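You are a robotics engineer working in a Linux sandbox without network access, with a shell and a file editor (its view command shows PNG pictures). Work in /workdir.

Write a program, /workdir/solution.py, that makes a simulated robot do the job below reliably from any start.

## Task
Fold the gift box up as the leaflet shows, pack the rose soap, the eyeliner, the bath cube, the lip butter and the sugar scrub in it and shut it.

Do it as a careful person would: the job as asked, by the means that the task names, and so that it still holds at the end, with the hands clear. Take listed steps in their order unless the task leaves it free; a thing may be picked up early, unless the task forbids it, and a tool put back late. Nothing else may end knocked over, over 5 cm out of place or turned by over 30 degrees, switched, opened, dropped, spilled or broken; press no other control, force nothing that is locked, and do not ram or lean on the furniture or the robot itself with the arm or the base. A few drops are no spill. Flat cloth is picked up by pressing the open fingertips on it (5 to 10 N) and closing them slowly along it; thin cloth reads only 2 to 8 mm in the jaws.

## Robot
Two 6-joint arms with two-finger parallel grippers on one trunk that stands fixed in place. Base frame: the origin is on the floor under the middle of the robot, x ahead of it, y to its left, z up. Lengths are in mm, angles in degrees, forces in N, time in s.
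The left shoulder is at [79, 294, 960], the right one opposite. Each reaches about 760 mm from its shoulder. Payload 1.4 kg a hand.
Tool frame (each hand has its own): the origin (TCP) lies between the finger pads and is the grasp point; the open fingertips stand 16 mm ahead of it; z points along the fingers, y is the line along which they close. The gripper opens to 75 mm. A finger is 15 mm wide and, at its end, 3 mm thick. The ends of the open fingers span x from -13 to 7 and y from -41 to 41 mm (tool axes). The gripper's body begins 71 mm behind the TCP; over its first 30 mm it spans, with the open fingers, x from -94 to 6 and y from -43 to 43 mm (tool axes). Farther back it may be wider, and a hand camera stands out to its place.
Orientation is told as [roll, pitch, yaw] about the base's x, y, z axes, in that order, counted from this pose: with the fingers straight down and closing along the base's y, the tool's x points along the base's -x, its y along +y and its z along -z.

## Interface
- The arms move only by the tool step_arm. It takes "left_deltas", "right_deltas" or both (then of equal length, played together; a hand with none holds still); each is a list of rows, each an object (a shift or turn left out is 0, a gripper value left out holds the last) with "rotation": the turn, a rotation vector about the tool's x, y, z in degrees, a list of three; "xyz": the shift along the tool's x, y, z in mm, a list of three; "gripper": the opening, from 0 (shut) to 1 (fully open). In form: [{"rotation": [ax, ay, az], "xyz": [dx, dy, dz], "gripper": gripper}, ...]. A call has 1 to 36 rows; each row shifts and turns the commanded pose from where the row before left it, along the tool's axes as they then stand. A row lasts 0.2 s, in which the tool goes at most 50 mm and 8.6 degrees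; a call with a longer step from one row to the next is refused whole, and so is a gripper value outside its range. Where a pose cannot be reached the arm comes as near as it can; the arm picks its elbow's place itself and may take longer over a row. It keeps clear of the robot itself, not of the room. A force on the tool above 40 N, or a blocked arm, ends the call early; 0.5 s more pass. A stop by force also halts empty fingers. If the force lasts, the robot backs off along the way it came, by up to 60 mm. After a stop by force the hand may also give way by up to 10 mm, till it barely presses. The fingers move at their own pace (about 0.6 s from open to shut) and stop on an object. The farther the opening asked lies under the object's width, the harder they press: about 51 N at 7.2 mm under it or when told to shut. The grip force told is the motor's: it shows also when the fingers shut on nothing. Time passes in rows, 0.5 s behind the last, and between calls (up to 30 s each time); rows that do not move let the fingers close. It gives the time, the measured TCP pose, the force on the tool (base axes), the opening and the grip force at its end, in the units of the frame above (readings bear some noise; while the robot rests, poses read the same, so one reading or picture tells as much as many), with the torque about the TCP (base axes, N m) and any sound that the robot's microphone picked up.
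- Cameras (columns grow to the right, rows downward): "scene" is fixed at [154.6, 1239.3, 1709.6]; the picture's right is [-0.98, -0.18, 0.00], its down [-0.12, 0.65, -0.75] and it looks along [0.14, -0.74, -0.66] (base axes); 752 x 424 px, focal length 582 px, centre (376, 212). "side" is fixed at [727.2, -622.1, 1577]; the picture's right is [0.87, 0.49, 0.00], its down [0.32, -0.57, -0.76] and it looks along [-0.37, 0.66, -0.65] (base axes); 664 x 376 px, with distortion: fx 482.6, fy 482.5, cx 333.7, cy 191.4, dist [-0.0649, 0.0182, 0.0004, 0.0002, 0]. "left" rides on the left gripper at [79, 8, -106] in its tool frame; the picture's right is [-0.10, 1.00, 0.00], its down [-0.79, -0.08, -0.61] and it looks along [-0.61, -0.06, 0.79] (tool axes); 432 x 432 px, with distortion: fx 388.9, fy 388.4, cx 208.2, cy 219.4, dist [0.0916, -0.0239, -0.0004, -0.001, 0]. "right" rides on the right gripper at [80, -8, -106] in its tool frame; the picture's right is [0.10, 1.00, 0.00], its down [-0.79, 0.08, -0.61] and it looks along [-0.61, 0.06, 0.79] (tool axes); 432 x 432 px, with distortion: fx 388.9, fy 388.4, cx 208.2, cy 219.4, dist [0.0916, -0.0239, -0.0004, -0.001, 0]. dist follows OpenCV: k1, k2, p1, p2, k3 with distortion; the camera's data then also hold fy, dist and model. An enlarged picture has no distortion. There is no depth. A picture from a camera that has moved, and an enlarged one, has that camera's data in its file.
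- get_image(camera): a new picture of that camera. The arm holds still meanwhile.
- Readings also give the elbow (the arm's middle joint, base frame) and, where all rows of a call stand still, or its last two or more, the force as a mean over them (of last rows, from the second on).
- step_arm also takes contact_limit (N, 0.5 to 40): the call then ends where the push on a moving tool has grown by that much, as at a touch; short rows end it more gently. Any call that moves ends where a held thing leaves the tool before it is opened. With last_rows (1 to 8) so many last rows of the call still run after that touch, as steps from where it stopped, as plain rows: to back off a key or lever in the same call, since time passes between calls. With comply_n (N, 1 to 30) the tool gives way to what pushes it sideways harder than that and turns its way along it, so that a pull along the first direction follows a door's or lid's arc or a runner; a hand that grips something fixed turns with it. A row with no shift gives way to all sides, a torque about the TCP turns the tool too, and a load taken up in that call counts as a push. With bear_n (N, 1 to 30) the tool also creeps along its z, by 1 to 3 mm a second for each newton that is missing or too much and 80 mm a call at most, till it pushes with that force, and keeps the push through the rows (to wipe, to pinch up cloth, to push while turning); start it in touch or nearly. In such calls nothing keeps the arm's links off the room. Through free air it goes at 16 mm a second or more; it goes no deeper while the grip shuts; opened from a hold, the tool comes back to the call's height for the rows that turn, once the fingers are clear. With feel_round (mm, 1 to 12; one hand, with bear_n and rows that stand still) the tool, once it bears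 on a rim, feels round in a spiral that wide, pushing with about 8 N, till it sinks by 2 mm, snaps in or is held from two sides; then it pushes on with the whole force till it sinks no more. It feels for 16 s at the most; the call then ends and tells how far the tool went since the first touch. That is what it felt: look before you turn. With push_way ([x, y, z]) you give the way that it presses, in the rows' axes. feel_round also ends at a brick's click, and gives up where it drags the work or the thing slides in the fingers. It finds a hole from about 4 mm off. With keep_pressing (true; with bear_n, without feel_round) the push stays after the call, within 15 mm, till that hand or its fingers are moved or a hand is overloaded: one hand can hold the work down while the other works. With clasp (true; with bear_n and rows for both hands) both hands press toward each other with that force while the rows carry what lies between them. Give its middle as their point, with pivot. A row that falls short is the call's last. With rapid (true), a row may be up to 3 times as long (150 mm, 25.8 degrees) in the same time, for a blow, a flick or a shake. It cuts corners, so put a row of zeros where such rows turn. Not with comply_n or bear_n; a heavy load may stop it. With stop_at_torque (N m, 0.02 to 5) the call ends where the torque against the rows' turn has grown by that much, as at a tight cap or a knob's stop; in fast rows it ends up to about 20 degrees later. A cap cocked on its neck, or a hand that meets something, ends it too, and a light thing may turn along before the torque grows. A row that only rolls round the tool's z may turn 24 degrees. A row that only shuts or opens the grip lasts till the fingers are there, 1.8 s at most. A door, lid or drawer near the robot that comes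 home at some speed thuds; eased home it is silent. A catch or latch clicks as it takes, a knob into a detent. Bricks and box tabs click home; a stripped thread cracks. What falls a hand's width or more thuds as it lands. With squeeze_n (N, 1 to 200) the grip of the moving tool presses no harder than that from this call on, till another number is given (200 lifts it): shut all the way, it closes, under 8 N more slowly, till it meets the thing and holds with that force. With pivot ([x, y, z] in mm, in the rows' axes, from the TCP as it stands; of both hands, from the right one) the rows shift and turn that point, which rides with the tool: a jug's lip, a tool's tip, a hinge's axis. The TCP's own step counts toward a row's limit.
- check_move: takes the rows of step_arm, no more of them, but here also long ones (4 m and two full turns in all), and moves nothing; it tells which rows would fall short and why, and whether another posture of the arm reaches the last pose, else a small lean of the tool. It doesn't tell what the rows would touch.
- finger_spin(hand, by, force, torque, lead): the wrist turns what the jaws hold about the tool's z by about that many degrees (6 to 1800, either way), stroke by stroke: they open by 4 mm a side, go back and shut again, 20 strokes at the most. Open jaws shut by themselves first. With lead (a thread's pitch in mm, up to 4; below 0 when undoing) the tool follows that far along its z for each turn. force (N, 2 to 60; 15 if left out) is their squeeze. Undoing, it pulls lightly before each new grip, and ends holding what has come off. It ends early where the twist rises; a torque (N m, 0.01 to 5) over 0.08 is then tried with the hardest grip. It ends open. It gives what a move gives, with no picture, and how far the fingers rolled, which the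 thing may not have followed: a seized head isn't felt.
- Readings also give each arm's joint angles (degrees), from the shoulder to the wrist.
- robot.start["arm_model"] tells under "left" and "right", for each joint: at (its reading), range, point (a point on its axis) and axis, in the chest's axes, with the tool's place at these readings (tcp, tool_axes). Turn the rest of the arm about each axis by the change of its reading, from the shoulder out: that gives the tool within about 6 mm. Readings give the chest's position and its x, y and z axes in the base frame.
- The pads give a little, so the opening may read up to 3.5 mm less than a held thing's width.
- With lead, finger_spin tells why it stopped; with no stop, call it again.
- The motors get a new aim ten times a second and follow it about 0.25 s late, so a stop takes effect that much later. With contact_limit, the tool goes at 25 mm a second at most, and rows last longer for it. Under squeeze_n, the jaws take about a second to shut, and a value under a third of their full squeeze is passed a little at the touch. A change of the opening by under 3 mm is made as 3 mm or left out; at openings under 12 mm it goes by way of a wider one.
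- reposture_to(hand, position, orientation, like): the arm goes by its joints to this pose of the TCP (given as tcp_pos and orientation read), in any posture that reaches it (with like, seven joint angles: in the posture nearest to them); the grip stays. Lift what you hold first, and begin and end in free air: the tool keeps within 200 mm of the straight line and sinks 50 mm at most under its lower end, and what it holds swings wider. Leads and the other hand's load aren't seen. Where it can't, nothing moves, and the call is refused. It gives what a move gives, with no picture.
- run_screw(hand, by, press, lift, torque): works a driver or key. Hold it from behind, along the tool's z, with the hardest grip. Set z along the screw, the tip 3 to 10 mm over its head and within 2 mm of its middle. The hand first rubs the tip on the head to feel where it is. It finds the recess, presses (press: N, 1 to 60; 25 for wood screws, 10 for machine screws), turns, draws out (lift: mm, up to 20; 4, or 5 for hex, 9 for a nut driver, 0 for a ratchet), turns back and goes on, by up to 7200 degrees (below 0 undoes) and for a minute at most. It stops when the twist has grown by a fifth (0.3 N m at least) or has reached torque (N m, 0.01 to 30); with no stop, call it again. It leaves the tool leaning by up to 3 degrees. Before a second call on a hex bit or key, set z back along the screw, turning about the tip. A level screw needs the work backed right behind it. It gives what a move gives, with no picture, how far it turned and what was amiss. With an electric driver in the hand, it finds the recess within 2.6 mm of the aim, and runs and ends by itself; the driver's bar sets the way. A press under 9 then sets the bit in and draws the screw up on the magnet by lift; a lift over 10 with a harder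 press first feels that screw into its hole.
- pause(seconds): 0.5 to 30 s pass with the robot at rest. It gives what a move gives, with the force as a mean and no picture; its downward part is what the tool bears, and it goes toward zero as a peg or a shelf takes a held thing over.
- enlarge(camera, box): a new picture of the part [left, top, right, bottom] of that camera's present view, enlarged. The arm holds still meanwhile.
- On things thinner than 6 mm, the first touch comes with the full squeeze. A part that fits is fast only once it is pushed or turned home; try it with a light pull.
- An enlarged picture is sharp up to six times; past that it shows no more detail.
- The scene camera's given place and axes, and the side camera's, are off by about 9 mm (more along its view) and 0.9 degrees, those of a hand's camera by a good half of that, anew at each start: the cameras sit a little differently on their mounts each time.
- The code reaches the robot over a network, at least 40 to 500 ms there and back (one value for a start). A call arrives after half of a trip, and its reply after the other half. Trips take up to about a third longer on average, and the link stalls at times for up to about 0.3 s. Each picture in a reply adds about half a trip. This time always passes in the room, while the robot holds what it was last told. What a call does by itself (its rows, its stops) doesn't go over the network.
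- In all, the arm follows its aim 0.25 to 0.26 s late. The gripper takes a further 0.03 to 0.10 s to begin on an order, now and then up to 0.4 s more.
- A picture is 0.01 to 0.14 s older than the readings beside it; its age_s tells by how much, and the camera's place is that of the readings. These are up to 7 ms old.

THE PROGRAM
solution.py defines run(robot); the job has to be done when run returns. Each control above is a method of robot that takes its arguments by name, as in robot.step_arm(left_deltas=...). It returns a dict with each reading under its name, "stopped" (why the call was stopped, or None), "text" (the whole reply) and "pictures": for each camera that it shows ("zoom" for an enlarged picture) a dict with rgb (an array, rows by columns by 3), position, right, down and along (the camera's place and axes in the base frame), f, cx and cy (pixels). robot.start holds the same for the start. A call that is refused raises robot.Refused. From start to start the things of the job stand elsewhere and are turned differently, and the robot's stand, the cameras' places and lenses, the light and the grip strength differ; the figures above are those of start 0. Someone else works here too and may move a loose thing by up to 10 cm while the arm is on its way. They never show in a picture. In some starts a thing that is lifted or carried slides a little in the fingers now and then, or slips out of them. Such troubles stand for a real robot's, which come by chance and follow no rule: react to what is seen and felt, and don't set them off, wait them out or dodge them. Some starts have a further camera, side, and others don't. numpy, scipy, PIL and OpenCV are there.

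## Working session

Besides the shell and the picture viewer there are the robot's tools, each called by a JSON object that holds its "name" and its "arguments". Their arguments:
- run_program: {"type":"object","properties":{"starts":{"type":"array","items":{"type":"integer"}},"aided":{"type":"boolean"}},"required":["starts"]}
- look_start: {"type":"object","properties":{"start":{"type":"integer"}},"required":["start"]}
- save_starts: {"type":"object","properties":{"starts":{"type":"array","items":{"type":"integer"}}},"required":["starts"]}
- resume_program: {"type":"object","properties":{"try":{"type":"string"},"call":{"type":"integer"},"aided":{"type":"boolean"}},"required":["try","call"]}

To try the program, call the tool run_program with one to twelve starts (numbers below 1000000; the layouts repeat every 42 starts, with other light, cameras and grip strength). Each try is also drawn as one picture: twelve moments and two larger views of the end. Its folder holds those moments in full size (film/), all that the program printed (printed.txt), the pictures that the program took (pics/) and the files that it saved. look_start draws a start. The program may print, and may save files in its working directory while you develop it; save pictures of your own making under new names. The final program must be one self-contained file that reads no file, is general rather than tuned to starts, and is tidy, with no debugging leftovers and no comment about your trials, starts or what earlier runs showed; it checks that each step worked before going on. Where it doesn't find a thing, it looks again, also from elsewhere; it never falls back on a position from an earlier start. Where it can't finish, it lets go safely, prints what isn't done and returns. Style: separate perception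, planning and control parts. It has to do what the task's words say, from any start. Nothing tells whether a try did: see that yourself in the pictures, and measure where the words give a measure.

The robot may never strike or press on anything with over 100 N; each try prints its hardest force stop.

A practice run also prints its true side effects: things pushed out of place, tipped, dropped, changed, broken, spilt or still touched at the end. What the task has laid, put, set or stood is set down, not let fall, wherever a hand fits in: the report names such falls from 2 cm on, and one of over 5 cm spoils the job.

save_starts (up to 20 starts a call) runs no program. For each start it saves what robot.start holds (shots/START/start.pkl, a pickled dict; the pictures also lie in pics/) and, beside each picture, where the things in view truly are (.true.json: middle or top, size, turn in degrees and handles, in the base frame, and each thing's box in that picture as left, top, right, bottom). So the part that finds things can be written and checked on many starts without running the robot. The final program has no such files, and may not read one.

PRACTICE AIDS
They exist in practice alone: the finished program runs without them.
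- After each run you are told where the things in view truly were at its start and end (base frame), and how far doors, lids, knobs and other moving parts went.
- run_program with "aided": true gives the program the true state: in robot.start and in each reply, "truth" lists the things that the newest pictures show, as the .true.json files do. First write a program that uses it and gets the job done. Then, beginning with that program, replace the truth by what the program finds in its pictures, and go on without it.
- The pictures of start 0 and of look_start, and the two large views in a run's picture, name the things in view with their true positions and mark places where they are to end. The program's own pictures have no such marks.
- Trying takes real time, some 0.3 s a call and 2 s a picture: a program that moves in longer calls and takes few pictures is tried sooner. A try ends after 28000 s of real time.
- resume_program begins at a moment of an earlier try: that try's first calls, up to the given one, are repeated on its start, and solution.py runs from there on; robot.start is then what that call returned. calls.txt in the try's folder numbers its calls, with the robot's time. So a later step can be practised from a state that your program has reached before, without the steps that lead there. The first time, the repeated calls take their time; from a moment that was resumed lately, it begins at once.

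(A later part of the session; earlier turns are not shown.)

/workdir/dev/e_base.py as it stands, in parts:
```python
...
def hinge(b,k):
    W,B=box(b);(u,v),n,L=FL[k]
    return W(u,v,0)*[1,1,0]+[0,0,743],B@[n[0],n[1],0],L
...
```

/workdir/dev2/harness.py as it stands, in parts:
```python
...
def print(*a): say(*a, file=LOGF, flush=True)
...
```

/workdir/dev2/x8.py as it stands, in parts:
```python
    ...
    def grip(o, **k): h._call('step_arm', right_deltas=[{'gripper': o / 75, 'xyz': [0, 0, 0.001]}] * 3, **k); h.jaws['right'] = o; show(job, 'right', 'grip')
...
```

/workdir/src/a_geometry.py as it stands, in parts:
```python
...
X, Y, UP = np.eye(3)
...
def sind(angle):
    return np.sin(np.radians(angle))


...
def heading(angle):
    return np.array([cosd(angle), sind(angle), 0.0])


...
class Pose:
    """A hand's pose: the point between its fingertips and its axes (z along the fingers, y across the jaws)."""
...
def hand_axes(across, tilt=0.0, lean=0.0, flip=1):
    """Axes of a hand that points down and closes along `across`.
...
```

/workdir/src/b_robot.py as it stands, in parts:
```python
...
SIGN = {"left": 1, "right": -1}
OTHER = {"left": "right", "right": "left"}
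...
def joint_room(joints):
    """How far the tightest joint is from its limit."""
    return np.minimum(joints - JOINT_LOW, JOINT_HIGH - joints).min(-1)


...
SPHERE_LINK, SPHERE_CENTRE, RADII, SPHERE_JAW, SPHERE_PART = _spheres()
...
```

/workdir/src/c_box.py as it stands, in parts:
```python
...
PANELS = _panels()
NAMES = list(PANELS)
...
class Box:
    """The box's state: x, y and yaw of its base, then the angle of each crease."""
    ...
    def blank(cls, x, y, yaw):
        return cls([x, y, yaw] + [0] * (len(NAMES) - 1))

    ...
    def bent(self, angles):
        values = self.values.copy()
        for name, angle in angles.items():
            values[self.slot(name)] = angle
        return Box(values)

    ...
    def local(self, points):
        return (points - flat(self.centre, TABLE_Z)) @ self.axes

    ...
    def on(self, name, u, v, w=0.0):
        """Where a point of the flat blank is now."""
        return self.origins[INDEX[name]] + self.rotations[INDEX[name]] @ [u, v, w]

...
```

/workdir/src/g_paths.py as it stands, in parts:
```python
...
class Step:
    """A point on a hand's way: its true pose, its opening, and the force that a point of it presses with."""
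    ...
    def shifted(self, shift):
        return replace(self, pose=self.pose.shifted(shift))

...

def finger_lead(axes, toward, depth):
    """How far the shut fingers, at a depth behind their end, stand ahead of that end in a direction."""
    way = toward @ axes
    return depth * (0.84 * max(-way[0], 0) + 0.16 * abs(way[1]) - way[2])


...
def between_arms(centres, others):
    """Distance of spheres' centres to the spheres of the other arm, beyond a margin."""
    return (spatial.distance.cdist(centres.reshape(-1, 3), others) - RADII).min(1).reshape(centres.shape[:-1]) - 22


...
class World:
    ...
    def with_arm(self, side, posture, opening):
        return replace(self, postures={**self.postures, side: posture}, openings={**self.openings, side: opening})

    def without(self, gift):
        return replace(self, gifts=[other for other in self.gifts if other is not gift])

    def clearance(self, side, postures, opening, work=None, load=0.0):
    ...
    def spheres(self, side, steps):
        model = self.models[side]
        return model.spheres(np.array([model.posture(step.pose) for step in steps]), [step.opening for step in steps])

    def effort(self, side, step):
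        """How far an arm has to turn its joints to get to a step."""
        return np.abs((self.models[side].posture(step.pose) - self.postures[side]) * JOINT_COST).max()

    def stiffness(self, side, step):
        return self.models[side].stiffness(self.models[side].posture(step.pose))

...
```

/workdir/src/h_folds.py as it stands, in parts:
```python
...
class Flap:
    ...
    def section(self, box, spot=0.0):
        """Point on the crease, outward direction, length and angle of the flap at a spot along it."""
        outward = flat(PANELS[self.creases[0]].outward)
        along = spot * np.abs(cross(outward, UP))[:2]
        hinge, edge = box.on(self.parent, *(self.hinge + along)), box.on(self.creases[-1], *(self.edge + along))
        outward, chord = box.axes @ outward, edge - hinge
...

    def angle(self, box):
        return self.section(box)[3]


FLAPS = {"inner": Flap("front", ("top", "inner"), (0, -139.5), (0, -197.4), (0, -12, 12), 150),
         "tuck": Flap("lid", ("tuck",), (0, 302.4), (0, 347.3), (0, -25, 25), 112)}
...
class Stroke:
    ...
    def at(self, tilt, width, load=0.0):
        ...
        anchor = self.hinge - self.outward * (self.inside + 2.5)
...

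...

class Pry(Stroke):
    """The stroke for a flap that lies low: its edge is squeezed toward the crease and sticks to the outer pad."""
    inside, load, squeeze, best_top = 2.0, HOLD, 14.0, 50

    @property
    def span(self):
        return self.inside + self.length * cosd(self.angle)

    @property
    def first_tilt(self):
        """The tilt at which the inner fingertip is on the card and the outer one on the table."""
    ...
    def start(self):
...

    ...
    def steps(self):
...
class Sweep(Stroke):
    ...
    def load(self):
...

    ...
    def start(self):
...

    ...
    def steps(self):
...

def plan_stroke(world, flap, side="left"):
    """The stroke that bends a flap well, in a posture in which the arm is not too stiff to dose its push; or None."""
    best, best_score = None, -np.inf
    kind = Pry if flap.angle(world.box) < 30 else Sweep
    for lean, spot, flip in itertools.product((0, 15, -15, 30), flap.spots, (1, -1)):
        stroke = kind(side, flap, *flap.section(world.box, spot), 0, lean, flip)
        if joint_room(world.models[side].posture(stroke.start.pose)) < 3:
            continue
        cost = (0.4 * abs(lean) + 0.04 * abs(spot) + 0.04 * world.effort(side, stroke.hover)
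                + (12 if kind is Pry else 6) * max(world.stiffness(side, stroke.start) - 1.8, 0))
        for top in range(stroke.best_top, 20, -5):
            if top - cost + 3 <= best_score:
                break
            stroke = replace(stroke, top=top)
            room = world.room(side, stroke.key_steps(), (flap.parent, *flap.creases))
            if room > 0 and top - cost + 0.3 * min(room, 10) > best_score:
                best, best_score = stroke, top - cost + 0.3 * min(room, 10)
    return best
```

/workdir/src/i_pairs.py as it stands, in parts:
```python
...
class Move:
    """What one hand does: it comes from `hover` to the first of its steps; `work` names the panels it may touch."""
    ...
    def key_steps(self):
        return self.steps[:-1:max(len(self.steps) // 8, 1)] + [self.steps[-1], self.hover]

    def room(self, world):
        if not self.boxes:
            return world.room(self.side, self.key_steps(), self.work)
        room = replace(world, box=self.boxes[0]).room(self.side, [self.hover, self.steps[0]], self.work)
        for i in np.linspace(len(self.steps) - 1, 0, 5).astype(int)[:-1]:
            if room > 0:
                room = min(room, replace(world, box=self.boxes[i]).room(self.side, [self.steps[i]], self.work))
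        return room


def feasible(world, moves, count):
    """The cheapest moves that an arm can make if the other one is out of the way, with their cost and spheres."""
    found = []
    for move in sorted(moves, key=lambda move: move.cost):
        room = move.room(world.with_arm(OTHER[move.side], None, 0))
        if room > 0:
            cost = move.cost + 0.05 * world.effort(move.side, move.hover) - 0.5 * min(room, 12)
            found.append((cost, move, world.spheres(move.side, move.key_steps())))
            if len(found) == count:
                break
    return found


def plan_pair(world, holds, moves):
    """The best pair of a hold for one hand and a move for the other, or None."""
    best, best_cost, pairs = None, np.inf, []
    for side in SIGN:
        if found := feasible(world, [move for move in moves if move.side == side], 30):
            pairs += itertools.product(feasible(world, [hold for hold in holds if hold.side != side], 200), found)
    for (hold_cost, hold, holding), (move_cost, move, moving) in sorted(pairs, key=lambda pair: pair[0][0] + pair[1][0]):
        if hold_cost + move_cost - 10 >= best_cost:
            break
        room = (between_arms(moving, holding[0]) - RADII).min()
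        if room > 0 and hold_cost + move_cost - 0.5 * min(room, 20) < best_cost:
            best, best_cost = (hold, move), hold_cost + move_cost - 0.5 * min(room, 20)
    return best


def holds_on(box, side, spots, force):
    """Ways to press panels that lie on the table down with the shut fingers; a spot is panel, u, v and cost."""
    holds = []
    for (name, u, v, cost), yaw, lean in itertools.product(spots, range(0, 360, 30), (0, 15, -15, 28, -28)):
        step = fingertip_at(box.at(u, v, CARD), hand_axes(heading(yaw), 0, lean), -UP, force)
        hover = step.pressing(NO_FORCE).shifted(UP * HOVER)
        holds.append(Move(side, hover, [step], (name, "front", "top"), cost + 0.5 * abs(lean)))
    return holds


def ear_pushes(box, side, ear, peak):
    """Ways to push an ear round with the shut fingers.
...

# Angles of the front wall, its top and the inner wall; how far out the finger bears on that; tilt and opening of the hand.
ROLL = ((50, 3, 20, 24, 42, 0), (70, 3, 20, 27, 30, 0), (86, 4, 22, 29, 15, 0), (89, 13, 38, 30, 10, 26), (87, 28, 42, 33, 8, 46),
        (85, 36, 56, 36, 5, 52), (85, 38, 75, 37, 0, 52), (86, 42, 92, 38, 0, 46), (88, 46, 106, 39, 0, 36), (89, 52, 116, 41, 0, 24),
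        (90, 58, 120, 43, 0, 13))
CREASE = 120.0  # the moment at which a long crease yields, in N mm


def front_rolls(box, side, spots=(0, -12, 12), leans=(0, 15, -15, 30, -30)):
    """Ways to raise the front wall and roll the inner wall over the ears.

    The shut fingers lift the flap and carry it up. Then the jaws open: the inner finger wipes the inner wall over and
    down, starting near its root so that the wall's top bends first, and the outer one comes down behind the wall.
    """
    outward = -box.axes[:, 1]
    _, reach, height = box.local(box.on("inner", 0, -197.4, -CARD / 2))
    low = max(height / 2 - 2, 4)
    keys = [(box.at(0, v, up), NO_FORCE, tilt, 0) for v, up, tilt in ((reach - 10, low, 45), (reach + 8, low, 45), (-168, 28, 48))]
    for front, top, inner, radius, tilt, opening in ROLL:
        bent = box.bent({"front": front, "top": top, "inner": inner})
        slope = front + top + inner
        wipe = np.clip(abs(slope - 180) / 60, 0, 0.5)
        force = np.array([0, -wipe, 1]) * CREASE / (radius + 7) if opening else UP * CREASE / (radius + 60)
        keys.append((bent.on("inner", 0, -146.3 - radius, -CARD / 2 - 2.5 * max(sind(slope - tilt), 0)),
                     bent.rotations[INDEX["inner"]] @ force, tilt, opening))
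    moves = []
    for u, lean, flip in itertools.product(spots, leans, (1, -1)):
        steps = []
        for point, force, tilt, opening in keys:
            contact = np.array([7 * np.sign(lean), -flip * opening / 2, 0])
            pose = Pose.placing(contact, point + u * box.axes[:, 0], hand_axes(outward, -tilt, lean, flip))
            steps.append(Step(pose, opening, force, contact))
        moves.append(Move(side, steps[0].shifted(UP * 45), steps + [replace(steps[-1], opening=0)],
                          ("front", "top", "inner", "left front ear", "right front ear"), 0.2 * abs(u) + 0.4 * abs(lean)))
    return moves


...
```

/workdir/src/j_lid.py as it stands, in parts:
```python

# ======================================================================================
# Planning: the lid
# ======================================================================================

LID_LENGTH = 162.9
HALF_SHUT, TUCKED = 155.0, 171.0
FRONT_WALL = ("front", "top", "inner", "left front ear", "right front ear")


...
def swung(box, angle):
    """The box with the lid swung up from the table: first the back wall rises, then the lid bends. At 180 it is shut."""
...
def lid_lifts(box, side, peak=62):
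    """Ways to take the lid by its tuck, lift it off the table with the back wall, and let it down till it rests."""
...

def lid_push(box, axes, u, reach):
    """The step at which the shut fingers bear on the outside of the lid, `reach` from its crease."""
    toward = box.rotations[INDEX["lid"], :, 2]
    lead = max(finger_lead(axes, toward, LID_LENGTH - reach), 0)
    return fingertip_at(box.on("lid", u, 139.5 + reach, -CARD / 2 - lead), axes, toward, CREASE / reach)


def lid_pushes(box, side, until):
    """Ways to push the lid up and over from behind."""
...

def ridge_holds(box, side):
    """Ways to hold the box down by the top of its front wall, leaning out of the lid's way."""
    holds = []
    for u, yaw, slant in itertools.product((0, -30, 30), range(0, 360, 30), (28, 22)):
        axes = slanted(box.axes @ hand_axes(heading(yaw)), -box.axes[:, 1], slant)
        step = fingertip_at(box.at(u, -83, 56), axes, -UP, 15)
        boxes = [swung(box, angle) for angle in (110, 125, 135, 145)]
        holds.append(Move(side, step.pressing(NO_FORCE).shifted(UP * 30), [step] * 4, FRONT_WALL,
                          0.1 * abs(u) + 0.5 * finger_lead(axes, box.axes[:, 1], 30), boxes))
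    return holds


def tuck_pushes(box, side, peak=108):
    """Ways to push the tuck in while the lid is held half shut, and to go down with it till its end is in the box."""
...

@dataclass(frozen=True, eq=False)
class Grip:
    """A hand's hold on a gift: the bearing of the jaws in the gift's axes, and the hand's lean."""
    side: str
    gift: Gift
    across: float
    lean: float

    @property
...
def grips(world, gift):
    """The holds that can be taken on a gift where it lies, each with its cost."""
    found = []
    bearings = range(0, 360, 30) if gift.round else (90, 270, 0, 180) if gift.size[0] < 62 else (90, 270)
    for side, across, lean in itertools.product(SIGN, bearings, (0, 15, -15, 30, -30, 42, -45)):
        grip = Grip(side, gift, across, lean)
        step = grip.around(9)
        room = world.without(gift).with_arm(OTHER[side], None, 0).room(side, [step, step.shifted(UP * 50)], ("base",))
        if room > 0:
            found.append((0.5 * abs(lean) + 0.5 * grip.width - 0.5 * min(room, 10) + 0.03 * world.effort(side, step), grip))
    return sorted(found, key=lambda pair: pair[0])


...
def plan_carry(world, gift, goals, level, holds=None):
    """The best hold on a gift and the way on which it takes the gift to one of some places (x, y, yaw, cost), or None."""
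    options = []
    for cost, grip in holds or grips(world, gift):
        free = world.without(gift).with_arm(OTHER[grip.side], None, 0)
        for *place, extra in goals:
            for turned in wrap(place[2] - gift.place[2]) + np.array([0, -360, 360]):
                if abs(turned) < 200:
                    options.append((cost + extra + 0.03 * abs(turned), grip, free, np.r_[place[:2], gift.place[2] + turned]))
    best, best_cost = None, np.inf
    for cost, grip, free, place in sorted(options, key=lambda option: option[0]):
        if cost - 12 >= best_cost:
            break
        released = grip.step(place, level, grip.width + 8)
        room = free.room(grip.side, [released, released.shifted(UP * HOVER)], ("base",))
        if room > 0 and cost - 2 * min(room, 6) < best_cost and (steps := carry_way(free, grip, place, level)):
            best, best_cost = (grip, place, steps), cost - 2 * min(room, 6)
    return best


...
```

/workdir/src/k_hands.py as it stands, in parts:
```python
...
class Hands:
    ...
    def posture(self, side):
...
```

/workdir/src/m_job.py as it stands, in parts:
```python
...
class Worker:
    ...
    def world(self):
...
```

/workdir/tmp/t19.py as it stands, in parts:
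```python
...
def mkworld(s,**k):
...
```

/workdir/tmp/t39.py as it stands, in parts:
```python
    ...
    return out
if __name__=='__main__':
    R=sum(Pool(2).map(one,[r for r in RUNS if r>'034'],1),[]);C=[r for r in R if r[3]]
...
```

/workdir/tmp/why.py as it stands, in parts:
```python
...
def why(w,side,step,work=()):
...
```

View /workdir/tmp/m.png

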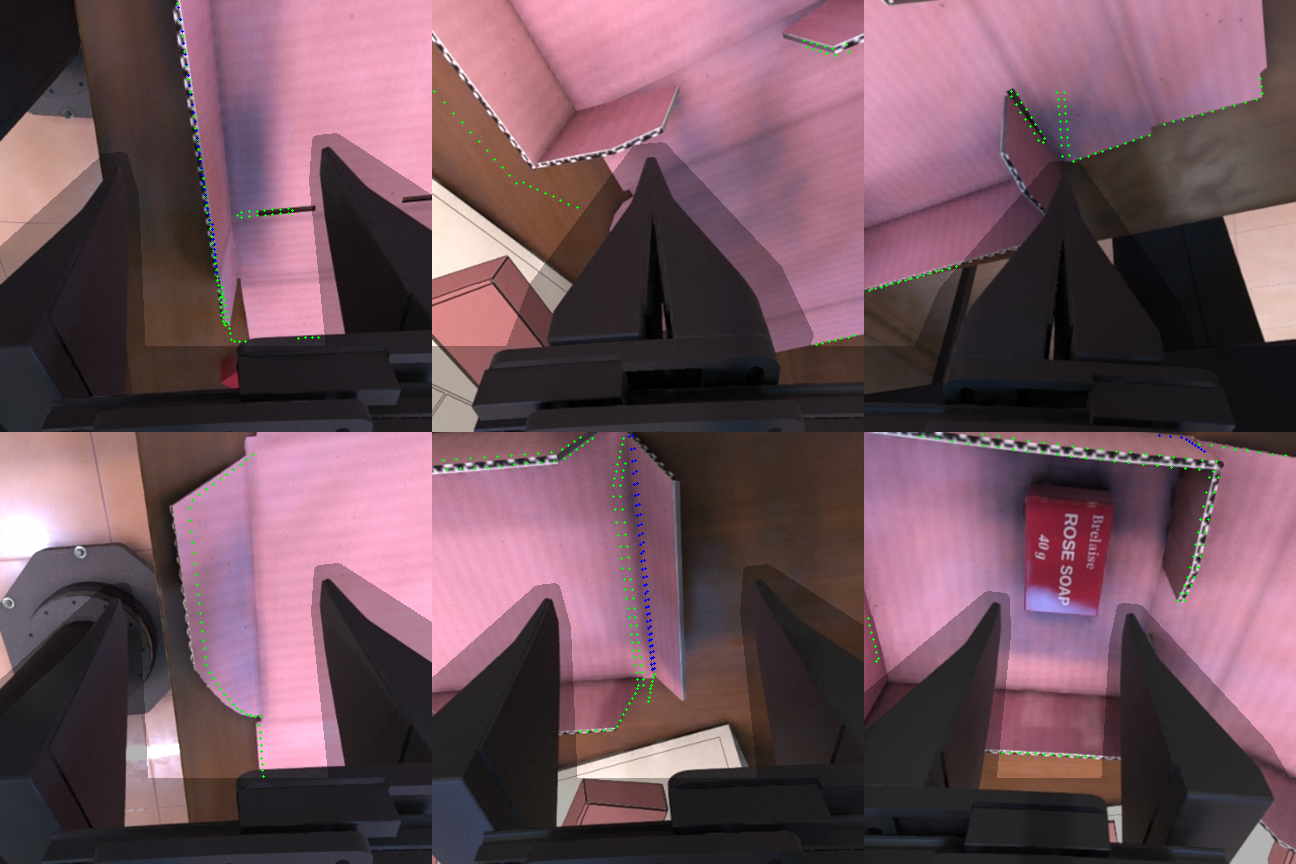

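```bash
cd /workdir
cat tmp/t30.py; cat tmp/t32.py; python3 tmp/t30.py
```

```text
exec(open('/workdir/tmp/t23.py').read().split('if __name__')[0])
def px(p): return (int((700-p[1])*.2),int((900-p[0])*.2))
ims=[]
def drawbox(im,b,c):
    for n in NAMES: cv2.polylines(im,[np.array([px(p) for p in b.corners([n])])],True,c,1)
for s in range(42):
    w=mkworld(s);im=np.full((155,225,3),255,np.uint8);im[-1]=0;im[:,-1]=0
    drawbox(im,w.box,(255,170,170));drawbox(im,Box.blank(408,110,8),(0,0,255))
    L=put(LEAFLET,w.leaflet);cv2.polylines(im,[np.array([px(p) for p in L])],True,(0,0,0),1)
    for g in w.gifts: cv2.circle(im,px(g.place),5,(0,160,0),-1)
    for h in SIGN: cv2.circle(im,px(SHOULDER[h]+[80,0,0]),3,(0,0,0),-1)
    cv2.putText(im,str(s),(2,12),0,.45,(0,0,0));ims.append(im)
montage(ims,6)
exec(open('/workdir/tmp/why.py').read())
w=mkworld(14);w=replace(w,gifts=[],leaflet=np.array([2000.,0,0]))
A={n:90 for n in NAMES[1:] if n not in('back','lid','tuck','left wing','right wing')}
def d(st,w): return '--------' if st is None else '%d/%3d/%.1f'%(st.top,st.lean,w.stiffness('left',st.start))
for yaw in (-20,-8,5):
  for y in (-20,40,110):
    row=[]
    for x in (350,380,410):
        ww=replace(w,box=Box.blank(x,y,yaw).bent(A));row.append(' '.join(d(plan_stroke(ww,FLAPS[n]),ww) for n in ('left wing','right wing','tuck')))
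    print('%3d %3d'%(yaw,y),' | '.join(row))
```

View /workdir/tmp/m.png

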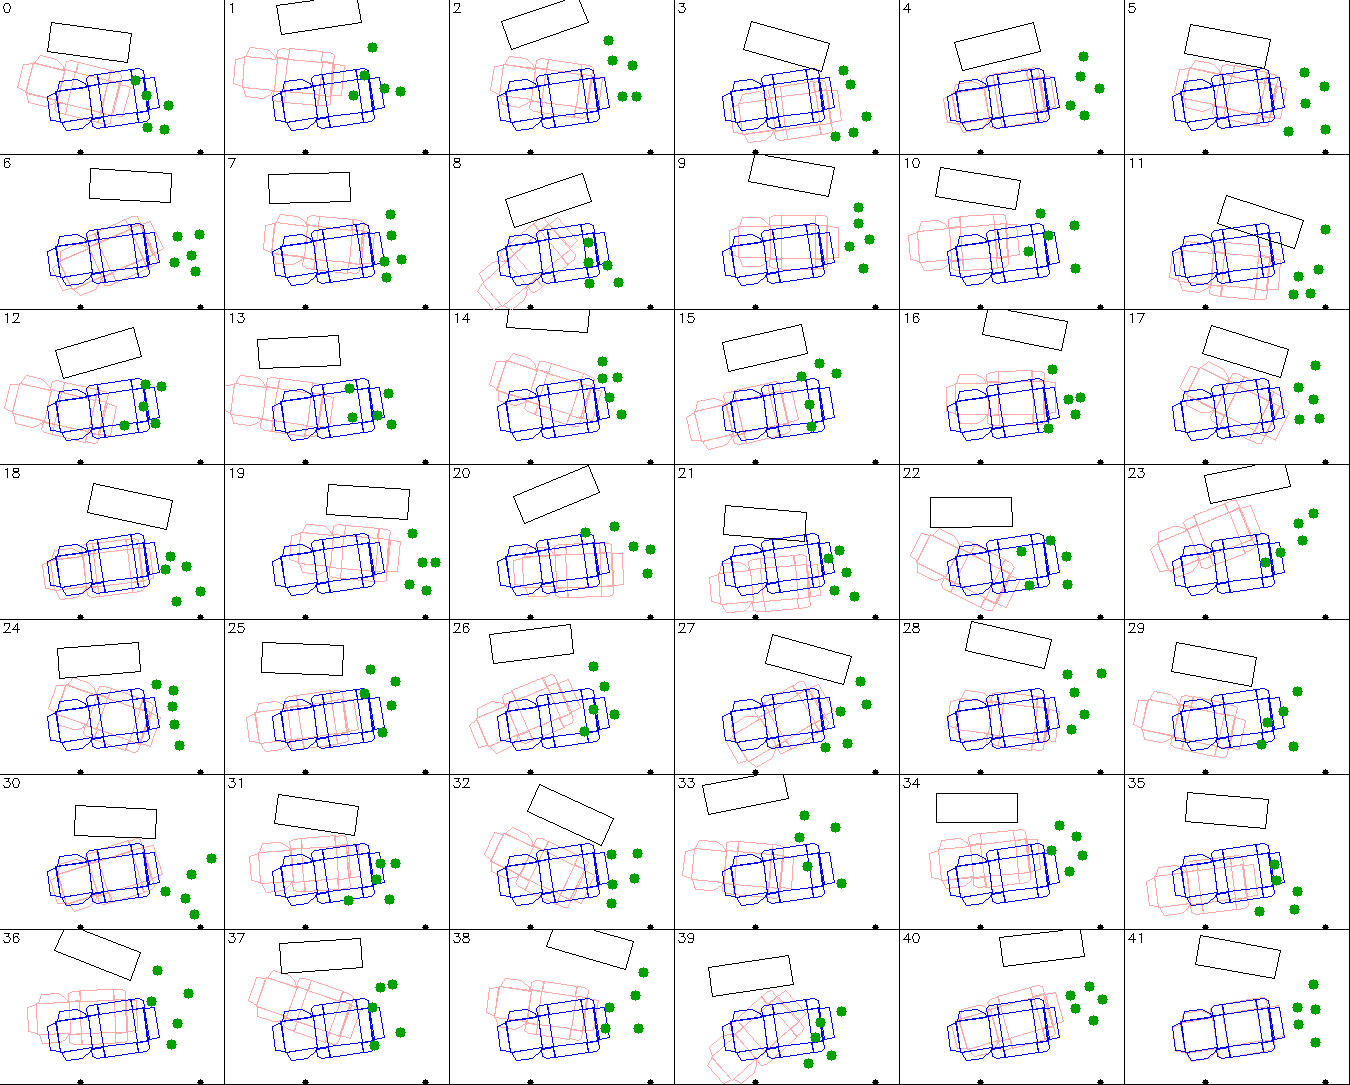

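```bash
cd /workdir; cat runs/047_start4/pics/551_zoom.json | head -c 500; echo; python3 -c "
import json;d=json.load(open('/workdir/shots/4/pics/000_scene.json'));print(d)"; grep -E "^(cand|roll|press|rise|ear|Seat|lift|stand|shut|tuck|pack)" runs/036_start4/log.txt runs/04[4-7]_start4/log.txt | cut -d: -f2- | cut -c1-150; grep -v look runs/045_start4/log.txt | sed -E 's/ +/ /g; s/[lr][bf]e=[0-9]* ?//g' | cut -c1-150 | head -14
```

```text
{"position": [13.7, 712.2, 1461.3], "right": [-0.8893, -0.4574, 0.0], "down": [-0.3198, 0.6217, -0.715], "along": [0.327, -0.6358, -0.6992], "f": 1578.5, "cx": 406.3, "cy": 266.5, "age_s": 0.056}
{'position': [13.7, 712.2, 1461.3], 'right': [-0.8893, -0.4574, 0.0], 'down': [-0.3198, 0.6217, -0.715], 'along': [0.327, -0.6358, -0.6992], 'f': 521.2, 'cx': 376.0, 'cy': 212.0, 'age_s': 0.088}
ear left back ear 0.4s r at [   0 -120    3] z [ 0.  0. -1.] x [-0.9 -0.4  0. ] l at [-119  111    6] z [ 0.3  0.2 -0.9] x [-0.3 -0.9 -0.3] 15
ear left back ear 0.5s r at [   0 -120    3] z [ 0.  0. -1.] x [-0.9 -0.4  0. ] l at [-104  116   10] z [ 0.3  0.  -1. ] x [-0. -1. -0.] 2
ear right back ear 0.5s r at [   0 -120    3] z [ 0.  0. -1.] x [-0.8  0.6  0. ] l at [122 107   9] z [ 0.2  0.  -1. ] x [-0.3 -0.9 -0.1] 20
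ear right front ear 0.3s r at [ -54 -168    6] z [ 0.   0.5 -0.9] x [0.1 0.9 0.5] l at [ 126 -112    7] z [ 0.3 -0.2 -0.9] x [-0.6  0.7 -0.3] 30
ear left front ear 0.6s l at [  0 125   3] z [ 0.  0. -1.] x [-1.   0.1  0. ] r at [-116 -118    8] z [ 0.1  0.1 -1. ] x [ 0.9 -0.5  0. ] 13
Seat left side ang 77 in 52 top 25 lean 0
Seat right side ang 71 in 51 top 25 lean 0
roll 0.5s l at [29 41  6] z [-0.  -0.5 -0.9] x [ 0.1  0.9 -0.5] r at [ -11 -206    4] z [ 0.3  0.7 -0.7] x [-1.   0.2 -0.2] 8.4
cand r at [ -51 -208    5] z [ 0.4  0.7 -0.7] x [-0.9  0.3 -0.3] l at [ 73 -80  59] z [-0.  -0.2 -1. ] x [ 0.1  1.  -0.2] 6.229956449605531
cand r at [ -43 -208    5] z [ 0.4  0.7 -0.7] x [-0.9  0.3 -0.3] l at [ 73 -80  59] z [-0.1 -0.2 -1. ] x [-0.3 -0.9  0.2] 11.230952057420176
roll l at [-31  48   4] z [-0.3  0.  -1. ] x [-1.   0.1  0.3] r at [ -51 -208    5] z [ 0.4  0.7 -0.7] x [-0.9  0.3 -0.3] 6.229956449605531
press l at [ 74 -80  59] z [ 0.  0. -1.] x [-0.3 -0.9  0. ] 4.727624522141738
rise [0. 0. 3.]
lift 0.3s r at [  0 -19   3] z [ 0.  0. -1.] x [-0.9  0.5  0. ] l at [  0 311  20] z [ 0.3 -0.4 -0.9] x [-1.  -0.1 -0.2] 6.0
stand l at [  0 276   7] z [ 0.  -0.6 -0.8] x [-0.  -0.8  0.6] 11.536593560749665
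pack rose soap 0.0s right 90 0 34.68193924056936
rise 0.023457685937842143
pack eyeliner 0.0s right 270 0 -63.31806075943064
rise 0.7049435514892366
pack bath cube 0.0s right 90 15 -10.318060759430637
rise 2.916940090000935
pack lip butter 0.1s right 150 30 41.68193924056936
rise 0.902812191915018
pack sugar scrub 0.2s right 90 15 -1.6614720393991433
rise 0.2589465760117946
shut r at [  0 -80  57] z [-0.   0.5 -0.9] x [-1.  0.  0.] l at [  1 264  63] z [ 0.  -0.6 -0.8] x [-0.5 -0.7  0.5]
tuck r at [ -1 -84 122] z [-0.   0.5 -0.9] x [-0.5  0.8  0.4]
 grip #253 t530 r [-45.3 -82.5 22.2] tilt-0.3 F [-1 2 9] w8.3/8 g39 | 418,119,4 fro=90 inn=120 ls=88 rs=88 top=59
 body #254 t532 l [ 74.8 -81.5 61.4] tilt-0.0 F [-3 2 6] w0.0/0 g41 | 418,119,4 fro=90 inn=120 ls=88 rs=88 top=59
 body #255 t533 l [ 75.8 -80.7 61.2] tilt-0.3 F [-1 1 14] w0.0/0 g41 | 418,119,4 fro=90 inn=120 ls=88 rs=88 top=59
 body #256 t535 l [ 74.2 -81.6 60.9] tilt-0.2 F [-2 0 21] w0.0/0 g42 | 418,119,4 fro=90 inn=120 ls=88 rs=88 top=60
 body #257 t536 l [ 73.7 -81.2 59.9] tilt-0.3 F [ 0 0 27] w0.0/0 g42 | 418,119,4 fro=90 inn=120 ls=88 rs=88 top=60
 body #258 t538 l [ 72.8 -78. 54.5] tilt-0.7 F [ 1 -2 30] w0.0/0 g42 | 418,119,4 fro=90 inn=120 ls=88 rs=88 top=60
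 body #259 t540 l [ 73.8 -78.6 55.5] tilt-0.6 F [ 0 -2 35] w0.0/0 g41 | 418,119,4 fro=90 inn=119 ls=88 rs=88 top=60
 held #260 t542 r [-44.7 -82.5 22.3] tilt-0.3 F [0 2 7] w8.3/8 g39 | 418,119,4 fro=90 inn=119 ls=88 rs=88 top=60
 SOUND 261 ['heard: click, click']
 grip #261 t544 r [-46.3 -85.5 17. ] tilt0.4 F [-1 0 1] w13.4/13 g1 | 417,118,5 fro=90 inn=92 ls=89 rs=89 top=89
 grip #262 t546 r [-46.5 -84.6 17.1] tilt0.5 F [0 1 2] w9.2/8 g14 | 416,117,6 fro=90 inn=91 ls=89 rs=89 top=89
 grip #263 t547 r [-46.5 -84.8 17.1] tilt0.5 F [-2 0 1] w8.7/0 g59 | 416,117,6 fro=90 inn=91 ls=89 rs=89 top=90
 grip #264 t549 r [-46.5 -84.7 17.1] tilt0.4 F [1 2 3] w9.4/8 g10 | 416,117,6 fro=90 inn=91 ls=89 rs=89 top=90
 let_go #265 t551 l [ 71.8 -79.4 125. ] tilt-1.2 F [-3 1 0] w0.0/0 g42 | 416,117,6 fro=90 inn=91 ls=89 rs=89 top=90
```

```bash
cd /workdir; grep -h "^MARK" runs/036_start4/log.txt runs/036_start41/log.txt | cut -c1-130
python3 - <<'E'
import re
p='/workdir/src/g_paths.py';s=open(p).read()
s=s.replace('''def finger_lead(axes''','''@dataclass(frozen=True, eq=False)
class Plan:
    """Moves, one after the other or side by side, and what they cost; none if the work can't be done."""
    cost: float = np.inf
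    moves: tuple = ()


def finger_lead(axes''',1)
s=s.replace('''    def without(self, gift):
        return replace(self, gifts=[other for other in self.gifts if other is not gift])
''','''    def alone(self, side):
        return self.with_arm(OTHER[side], None, 0)

    def without(self, *gifts):
        return replace(self, gifts=[gift for gift in self.gifts if gift not in gifts])
''')
open(p,'w').write(s)
p='/workdir/src/h_folds.py';s=open(p).read()
s=s[:s.index('def plan_stroke')]+'''def plan_stroke(world, flap, side="left"):
    """The stroke that bends a flap well, in a posture in which the arm is not too stiff to dose its push."""
    best, kind = Plan(), Pry if flap.angle(world.box) < 30 else Sweep
    for lean, spot, flip in itertools.product((0, 15, -15, 30), flap.spots, (1, -1)):
        stroke = kind(side, flap, *flap.section(world.box, spot), 0, lean, flip)
        if joint_room(world.models[side].posture(stroke.start.pose)) < 3:
            continue
        cost = (0.4 * abs(lean) + 0.04 * abs(spot)
                + (12 if kind is Pry else 6) * max(world.stiffness(side, stroke.start) - 1.8, 0))
        for top in range(stroke.best_top, 20, -5):
            if cost >= best.cost:
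                break
            stroke = replace(stroke, top=top)
            room = stroke.room(world.alone(side))
            if room > 0 and cost + 0.3 * max(10 - room, 0) < best.cost:
                best = Plan(cost + 0.3 * max(10 - room, 0), (stroke,))
            cost += 5
    return best
'''
s=s.replace('''

class Pry(Stroke):''','''
    def room(self, world):
        return world.room(self.side, self.key_steps(), (self.flap.parent, *self.flap.creases))


class Pry(Stroke):''').replace("self.hover]\n\n\n    def room","self.hover]\n\n    def room")
open(p,'w').write(s)
p='/workdir/src/i_pairs.py';s=open(p).read()
a=s.index('def feasible');b=s.index('def holds_on')
s=s[:a]+'''def feasible(world, moves, count):
    """The cheapest moves that an arm can make, with their cost and spheres."""
    found = []
    for move in sorted(moves, key=lambda move: move.cost):
        room = move.room(world)
        if room > 0:
            found.append((move.cost + 0.5 * max(12 - room, 0), move, world.spheres(move.side, move.key_steps())))
            if len(found) == count:
                break
    return found


def plan_one(world, moves):
    """The best of some moves while the other arm stays where it is."""
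    plans = [Plan(cost + 0.03 * world.effort(move.side, move.hover), (move,)) for cost, move, _ in feasible(world, moves, 10)]
    return min(plans, key=lambda plan: plan.cost, default=Plan())


def plan_pair(world, holds, moves):
    """The best pair of a hold for one hand and a move for the other."""
    best, pairs = Plan(), []
    for side in SIGN:
        if found := feasible(world.alone(side), [move for move in moves if move.side == side], 30):
            pairs += itertools.product(feasible(world.alone(OTHER[side]), [hold for hold in holds if hold.side != side], 200), found)
    for (hold_cost, hold, holding), (move_cost, move, moving) in sorted(pairs, key=lambda pair: pair[0][0] + pair[1][0]):
        if hold_cost + move_cost >= best.cost:
            break
        room = (between_arms(moving, holding[0]) - RADII).min()
        cost = hold_cost + move_cost + 0.5 * max(20 - room, 0)
        if room > 0 and cost < best.cost:
            best = Plan(cost, (hold, move))
    return best


'''+s[b:]
s=s.replace('''# Angles of the front wall, its top''','''def plan_ear(world, ear):
    """One hand holds the blank down while the other pushes an ear in."""
    box, sign = world.box, np.sign(PANELS[ear].hinge[0])
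    if "front" in ear:
        holds = holds_on(box, "left", [("base", -30 * sign, 40, 0), ("back", 0, 125, 0), ("lid", 0, 170, 3)], 22)
        holds += holds_on(box, "right", [("inner", -55 * sign, -175, 10), ("inner", -20 * sign, -185, 10)], 22)
    else:
        holds = holds_on(box, "right", [("front", u, -120, 0) for u in (0, -45, 45)], 22)
    return plan_pair(world, holds, [move for side in SIGN for move in ear_pushes(box, side, ear, 150)])


# Angles of the front wall, its top''')
s=s.replace("def front_rolls(box, side, spots=(0, -12, 12), leans=(0, 15, -15, 30, -30)):","def front_rolls(box, side):")
s=s.replace("itertools.product(spots, leans, (1, -1)):\n        steps = []","itertools.product((-50, -42, -56), (22, 30, 14), (1, -1)):\n        steps = []")
s=s.replace('''steps + [replace(steps[-1], opening=0)],
                          ("front", "top", "inner", "left front ear", "right front ear"), 0.2 * abs(u) + 0.4 * abs(lean)))
    return moves
''','''steps + [replace(steps[-1], opening=0)], FRONT_WALL,
                          0.3 * abs(u + 50) + 0.8 * abs(lean - 22)))
    return moves


def ridge_presses(box, side):
    """Ways to press the far end of the rolled wall's top down with the shut fingers."""
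    presses = []
    for u, yaw, lean, tilt in itertools.product((72, 64), range(0, 360, 15), (0, 12, -12, 24, -24), (0, 12, -12)):
        step = Step(Pose(box.at(u, -80, 60), box.axes @ hand_axes(heading(yaw), tilt, lean)), 0)
        presses.append(Move(side, step.shifted(UP * 40), [step], FRONT_WALL + ("right side",),
                            0.4 * abs(lean) + 0.4 * abs(tilt) + 20 * abs(sind(yaw))))
    return presses


def plan_roll(world):
    """The left hand holds the floor down while the right one rolls the front wall, and then presses that wall home."""
    box = world.box
    rolled = replace(world, box=box.bent(dict(zip(FRONT_WALL, ROLL[-1][:3]))))
    rolls, presses = [], ridge_presses(box, "left")
    for _, roll, _ in feasible(world.alone("right"), front_rolls(box, "right"), 4):
        pinch = roll.steps[-2]
        press = plan_one(rolled.with_arm("right", world.models["right"].posture(pinch.pose), pinch.opening), presses)
        if press.moves:
            rolls.append(replace(roll, cost=roll.cost + press.cost))
    spots = [("base", u, v, 0.1 * (v - 30) + 0.2 * (u + 45)) for u in (0, -25, -45) for v in (30, 48)]
    return plan_pair(world, holds_on(box, "left", spots, 26), rolls)
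''')
s=s.replace('''CREASE = 120.0 ''','''FRONT_WALL = ("front", "top", "inner", "left front ear", "right front ear")
CREASE = 120.0 ''')
open(p,'w').write(s)
p='/workdir/src/j_lid.py';s=open(p).read()
s=s.replace('''FRONT_WALL = ("front", "top", "inner", "left front ear", "right front ear")\n''','')
s=s.replace(".with_arm(OTHER[side], None, 0)",".alone(side)").replace(".with_arm(OTHER[grip.side], None, 0)",".alone(grip.side)")
s=s.replace('''def lid_push(box''','''def plan_lift(world):
    """The right hand holds the floor down while the left one lifts the lid."""
    spots = [("base", u, v, 0.1 * abs(v) + 0.1 * abs(u)) for u in (0, -40, 40) for v in (-45, -20)]
    return plan_pair(world, holds_on(world.box, "right", spots, 18), lid_lifts(world.box, "left"))


def lid_push(box''',1)
s=s.replace('''

# ======================================================================================
# Planning: the gifts''','''

def plan_shut(world):
    """The right hand holds the box while the left one pushes the lid over, and must then find room at the tuck."""
    box = world.box
    plan = plan_pair(world, ridge_holds(box, "right"), lid_pushes(box, "left", LEANING))
    if not plan.moves:
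        return plan
    half = swung(box, HALF_SHUT)
    holding = world.models["left"].posture(lid_follows(plan.moves[1], half, 55).pose)
    tuck = plan_one(replace(world, box=half).with_arm("left", holding, 0), tuck_pushes(half, "right"))
    return Plan(plan.cost + tuck.cost, tuck.moves and plan.moves + tuck.moves)


# ======================================================================================
# Planning: the gifts''').replace("\n\n\n\ndef plan_shut","\n\n\ndef plan_shut")
s=s.replace("HALF_SHUT, TUCKED = 155.0, 171.0","LEANING, HALF_SHUT, TUCKED = 145.0, 155.0, 171.0")
s=s.replace('''def ridge_holds(''','''def lid_follows(push, box, reach):
    """Where the hand that made a push bears on the lid later on."""
    pose = push.steps[-1].pose
    return lid_push(box, pose.axes, box.local(pose.point)[0], reach)


def ridge_holds(''')
s=s.replace("(110, 125, 135, 145)","(110, 125, 135, LEANING)")
open(p,'w').write(s)
E
cat > tmp/t41.py <<'E'
exec(open('/workdir/tmp/why.py').read())
from multiprocessing import Pool
w0=mkworld(14);w0=replace(w0,gifts=[],leaflet=np.array([2000.,0,0]))
EARS=('left back ear','right back ear','right front ear','left front ear')
def one(p):
    A={'left side':85,'right side':85,'inner':16};out=[];t=time.time()
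    for e in EARS: out.append(plan_ear(replace(w0,box=Box.blank(*p).bent(A)),e));A[e]=87
    out.append(plan_roll(replace(w0,box=Box.blank(*p).bent(A))))
    return ' '.join('%2d%s'%(o.cost,o.moves[1].side[0] if i==2 else '') if o.moves else '--'+'-'*(i==2) for i,o in enumerate(out))
if __name__=='__main__':
  P=Pool(2)
  for yaw in (-10,5,20):
    for y in (70,120,170,210):
      print('%3d %3d'%(yaw,y),' | '.join(P.map(one,[(x,y,yaw) for x in (330,370,410,450)])))
E
time python3 tmp/t41.py
```

```text
MARK calibrated 22 t54 408,129,10 
MARK inner 31 t78 407,140,11 inn=19
MARK left side 101 t214 409,118,9 inn=19 ls=83
MARK right side 132 t296 402,119,9 inn=19 ls=82 rbe=-4 rfe=-3 rs=84
MARK left back ear 147 t330 415,118,4 inn=19 lbe=10 ls=83 rfe=-3 rs=84
MARK left back ear 161 t353 415,118,4 inn=19 lbe=85 ls=77 rbe=-4 rfe=-4
MARK right back ear 173 t376 415,118,4 inn=19 lbe=85 rbe=85 rfe=-4 rs=76
MARK right front ear 185 t402 415,119,4 inn=13 lbe=85 ls=77 rbe=85 rfe=89 rs=72
MARK left front ear 199 t431 415,119,4 inn=13 lbe=85 lfe=91 rbe=85 rfe=89
MARK seat left side 210 t456 418,120,4 lbe=85 lfe=91 ls=83 rbe=84 rfe=88 rs=72
MARK seat right side 218 t472 418,120,4 lbe=85 lfe=91 ls=83 rbe=84 rfe=88 rs=85
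MARK roll 257 t531 418,120,4 fro=52 inn=70 lbe=85 lfe=88 ls=83 rbe=84 rfe=88 rs=85 top=31
MARK calibrated 22 t46 411,112,10 
MARK inner 33 t70 408,120,11 inn=19
MARK left side 84 t180 415,123,11 inn=19 ls=83
MARK right side 119 t261 407,124,11 inn=19 ls=83 rbe=-4 rfe=-4 rs=84
MARK left back ear 135 t293 421,121,5 inn=19 lbe=12 ls=83 rfe=-4 rs=84
MARK left back ear 149 t315 421,121,5 inn=19 lbe=85 ls=78 rbe=-4 rfe=-4
MARK right back ear 164 t339 421,121,5 inn=19 lbe=85 rbe=83 rfe=-4 rs=77
MARK right front ear 181 t367 421,124,5 inn=13 lbe=84 ls=78 rbe=83 rfe=83 rs=74
MARK left front ear 193 t394 421,124,5 inn=13 lbe=84 lfe=83 rbe=83 rfe=83
MARK seat left side 204 t418 421,123,5 lbe=84 lfe=83 ls=84 rbe=83 rfe=83 rs=74
MARK seat right side 216 t436 415,123,5 lbe=84 lfe=83 ls=83 rbe=83 rfe=83 rs=85
MARK roll 252 t486 415,124,4 fro=52 inn=70 lbe=84 lfe=83 rbe=83 rfe=83 rs=85 top=27
-10  70 16 12 13r -- -- |  8 14 15r 43 -- |  8 19 12r 23 57 |  8 27 27r 20 34
-10 120 16 10 13r -- -- |  8 12 15r 43 -- |  8 16 25r 24 53 |  8 27 34r 20 30
-10 170 16 11 15r -- -- |  8 12 19r 43 -- |  8 16 34r 24 -- | 10 24 46r 57 28
-10 210 16 12 25r -- -- |  8 12 30r 43 -- | 13 16 56l -- -- | 16 23 --- -- 29
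  5  70 --  7 12r 59 -- | 33  7 18r 29 48 | 18  9 26r 21 32 | 15 15 43r 20 39
  5 120 --  8 18r 45 -- | 17  7 26r 28 35 |  9  9 34r 20 30 | 13 16 43r 21 35
  5 170 -- 10 26r 45 -- | 15  9 34r 28 35 | 13 10 43r 20 25 | 14 16 65l 23 31
  5 210 -- 10 34r 45 -- | 20 11 43r 28 34 | 14 14 52l -- 25 | 24 21 62l 23 27
 20  70 --  7 18r 19 65 | 43  7 27r 12 30 | 24  7 43r 11 34 | 18  9 46r 11 34
 20 120 --  7 27r 38 50 | --  7 43l 18 24 | 24  7 43r 13 30 | 25  9 62l 11 34
 20 170 --  9 35l 44 48 | --  8 40l 22 25 | 26  7 49l 19 26 | 27 15 57l 14 30
 20 210 --  9 35l 31 45 | 55  8 39l 22 26 | 28  8 44l 23 25 | 27 23 57l 19 29
real	1m8.090s
user	2m3.951s
sys	0m3.018s
```

```bash
cd /workdir; cat > tmp/t42.py <<'E'
exec(open('/workdir/tmp/why.py').read())
from multiprocessing import Pool
w0=mkworld(14);w0=replace(w0,gifts=[],leaflet=np.array([2000.,0,0]))
R={n:90 for n in NAMES[1:] if n not in('back','lid','tuck','left wing','right wing')}
def W(p,A): return replace(w0,box=Box.blank(*p).bent(A))
def f(out): return ' '.join('%2d'%o.cost if o.moves else '--' for o in out)
def one(p):
    return f([plan_stroke(W(p,{n:a}),FLAPS[n]) for n in ('left side','right side') for a in (0,47)]+[plan_stroke(W(p,{'left side':85,'right side':85}),FLAPS['inner'])])
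def two(p):
    R2={**R,'left wing':90,'right wing':90}
    return f([plan_stroke(W(p,R),FLAPS[n]) for n in ('left wing','right wing')]+[plan_stroke(W(p,R2),FLAPS['tuck']),plan_lift(W(p,{**R2,'tuck':62})),plan_shut(W(p,{**R2,'tuck':62,'back':35}))])
if __name__=='__main__':
  P=Pool(2)
  for yaw in (-15,5,25):
    for y in (70,160,300):
      print('%3d %3d'%(yaw,y),' | '.join(P.map(one,[(x,y,yaw) for x in (330,370,410,450,530)])))
  print()
  for yaw in (-15,0,15):
    for y in (0,70,140):
      print('%3d %3d'%(yaw,y),' | '.join(P.map(two,[(x,y,yaw) for x in (330,370,410,450)])))
E
time python3 tmp/t42.py;  grep -hE "^(Pry|Sweep)" runs/036_start4/log.txt runs/046_start4/log.txt | sed 's/ flip//;s/ lean//;s/ top//;s/ ang//' | paste -sd'|'
```

```text
-15  70 54 17  0  0 -- | 26 17  0  0  3 | 26 19  6  0  6 | 27 22 --  7  6 | -- -- -- -- 12
-15 160 53 22  0  0 -- | 29 17  0  0  3 | 28 18  0  0  3 | 28 20 --  0  3 | -- -- -- --  6
-15 300 26 15  0  0 -- | 27 15  0  0  6 | 26 17  0  0  3 | 27 18  0  0  3 | 27 26 -- --  3
  5  70 --  7  0  0  3 | 15 11  0  0  6 | 18 16  2  0 12 | 23 21  6  2 12 | 30 29 -- -- --
  5 160 --  9  0  0  3 | 21 11  0  0  3 | 22 14  0  0  3 | 24 18  0  0  6 | 28 26 -- -- 12
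  5 300 -- 18  1  0  4 | 31 18  0  0  3 | 29 19  0  0  3 | 28 19  0  0  3 | 29 -- -- --  6
 25  70  4  0  0  0  3 |  2  2  0  0 -- |  7  7  1  0 -- | 11 10  7  1 -- | 18 19 -- 13 --
 25 160 10  5  0  0  3 |  8  3  0  0  3 | 13  8  0  0  6 | 15 13  1  0 12 | 25 22  9 10 --
 25 300 20 12  0  0  3 | 22 12  0  0  3 | 23 13  0  0  3 | 23 17  0  0  3 | 27 22 --  6 12

-15   0 31  0  2  6  4 | 29  0  2  8  3 | 28 --  2  8  5 | 28 --  2  8 12
-15  70 26  0  2  2  4 | 26  0  2  5  7 | 27  1  2  8 12 | 27 --  2  8 --
-15 140 22  0  2  8 11 | 23  0  2  8 13 | 24  0  2 14 -- | 26 --  7 28 --
  0   0 75  2 15  7  4 | 29  0  8  8  4 | 28  0  2  8  3 | 28  0  2  8  3
  0  70 --  5 11  2  5 | 34  0  5  4  4 | 30  0  2  8  4 | 29  0  2  8  4
  0 140 97  1  6  2  4 | 27  0  2  3  4 | 27  0  2  9  3 | 28  0  2 20  7
 15   0 --  6 -- --  7 | --  1 42 --  4 | 23  0 17 12  3 | 24  0  9 10  3
 15  70 --  8 -- --  3 | --  3 37 --  3 | 28  0 14 11  3 | 29  0  7  8  3
 15 140 -- 13 --  6  5 | --  5 30  7  5 | 40  0  8 15  4 | 33  0  3 22  4
Pry inner 0 in 2 50 15 -1 K 1.0 to 50|Pry left side -0 in 2 35 0 -1 K 1.8 to 35|Pry left side 13 in 2 35 0 -1 K 1.9 to 48|Pry left side 22 in 2 35 0 -1 K 1.9 to 57|Pry left side 28 in 2 35 0 -1 K 1.9 to 63|Sweep left side 32 in 23 35 0 -1 K 2.1 to 127|Sweep left side 63 in 44 30 0 -1 K 1.9 to 148|Sweep left side 79 in 52 30 0 -1 K 1.8 to 148|Pry right side 0 in 2 50 0 -1 K 1.1 to 50|Pry right side 11 in 2 50 0 -1 K 1.1 to 61|Pry right side 29 in 2 50 0 -1 K 1.2 to 79|Sweep right side 51 in 35 45 0 1 K 1.1 to 148|Pry left wing -0 in 2 40 -15 -1 K 3.2 to 40|Pry left wing 3 in 2 40 -15 -1 K 3.3 to 43|Pry left wing 17 in 2 40 -15 -1 K 3.3 to 57|Pry left wing 29 in 2 40 -15 -1 K 3.3 to 69|Sweep left wing 46 in 37 35 0 -1 K 3.4 to 150|Sweep left wing 74 in 49 35 0 -1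 K 3.1 to 150|Pry right wing -0 in 2 50 0 1 K 1.1 to 50|Pry right wing 24 in 2 50 0 1 K 1.1 to 74|Sweep right wing 41 in 34 45 0 1 K 1.3 to 150|Pry tuck 0 in 2 50 0 1 K 1.8 to 50|Pry tuck 23 in 2 50 0 1 K 1.8 to 73|Sweep tuck 39 in 33 45 0 1 K 1.9 to 112
real	0m15.558s
user	0m29.270s
sys	0m0.110s
```

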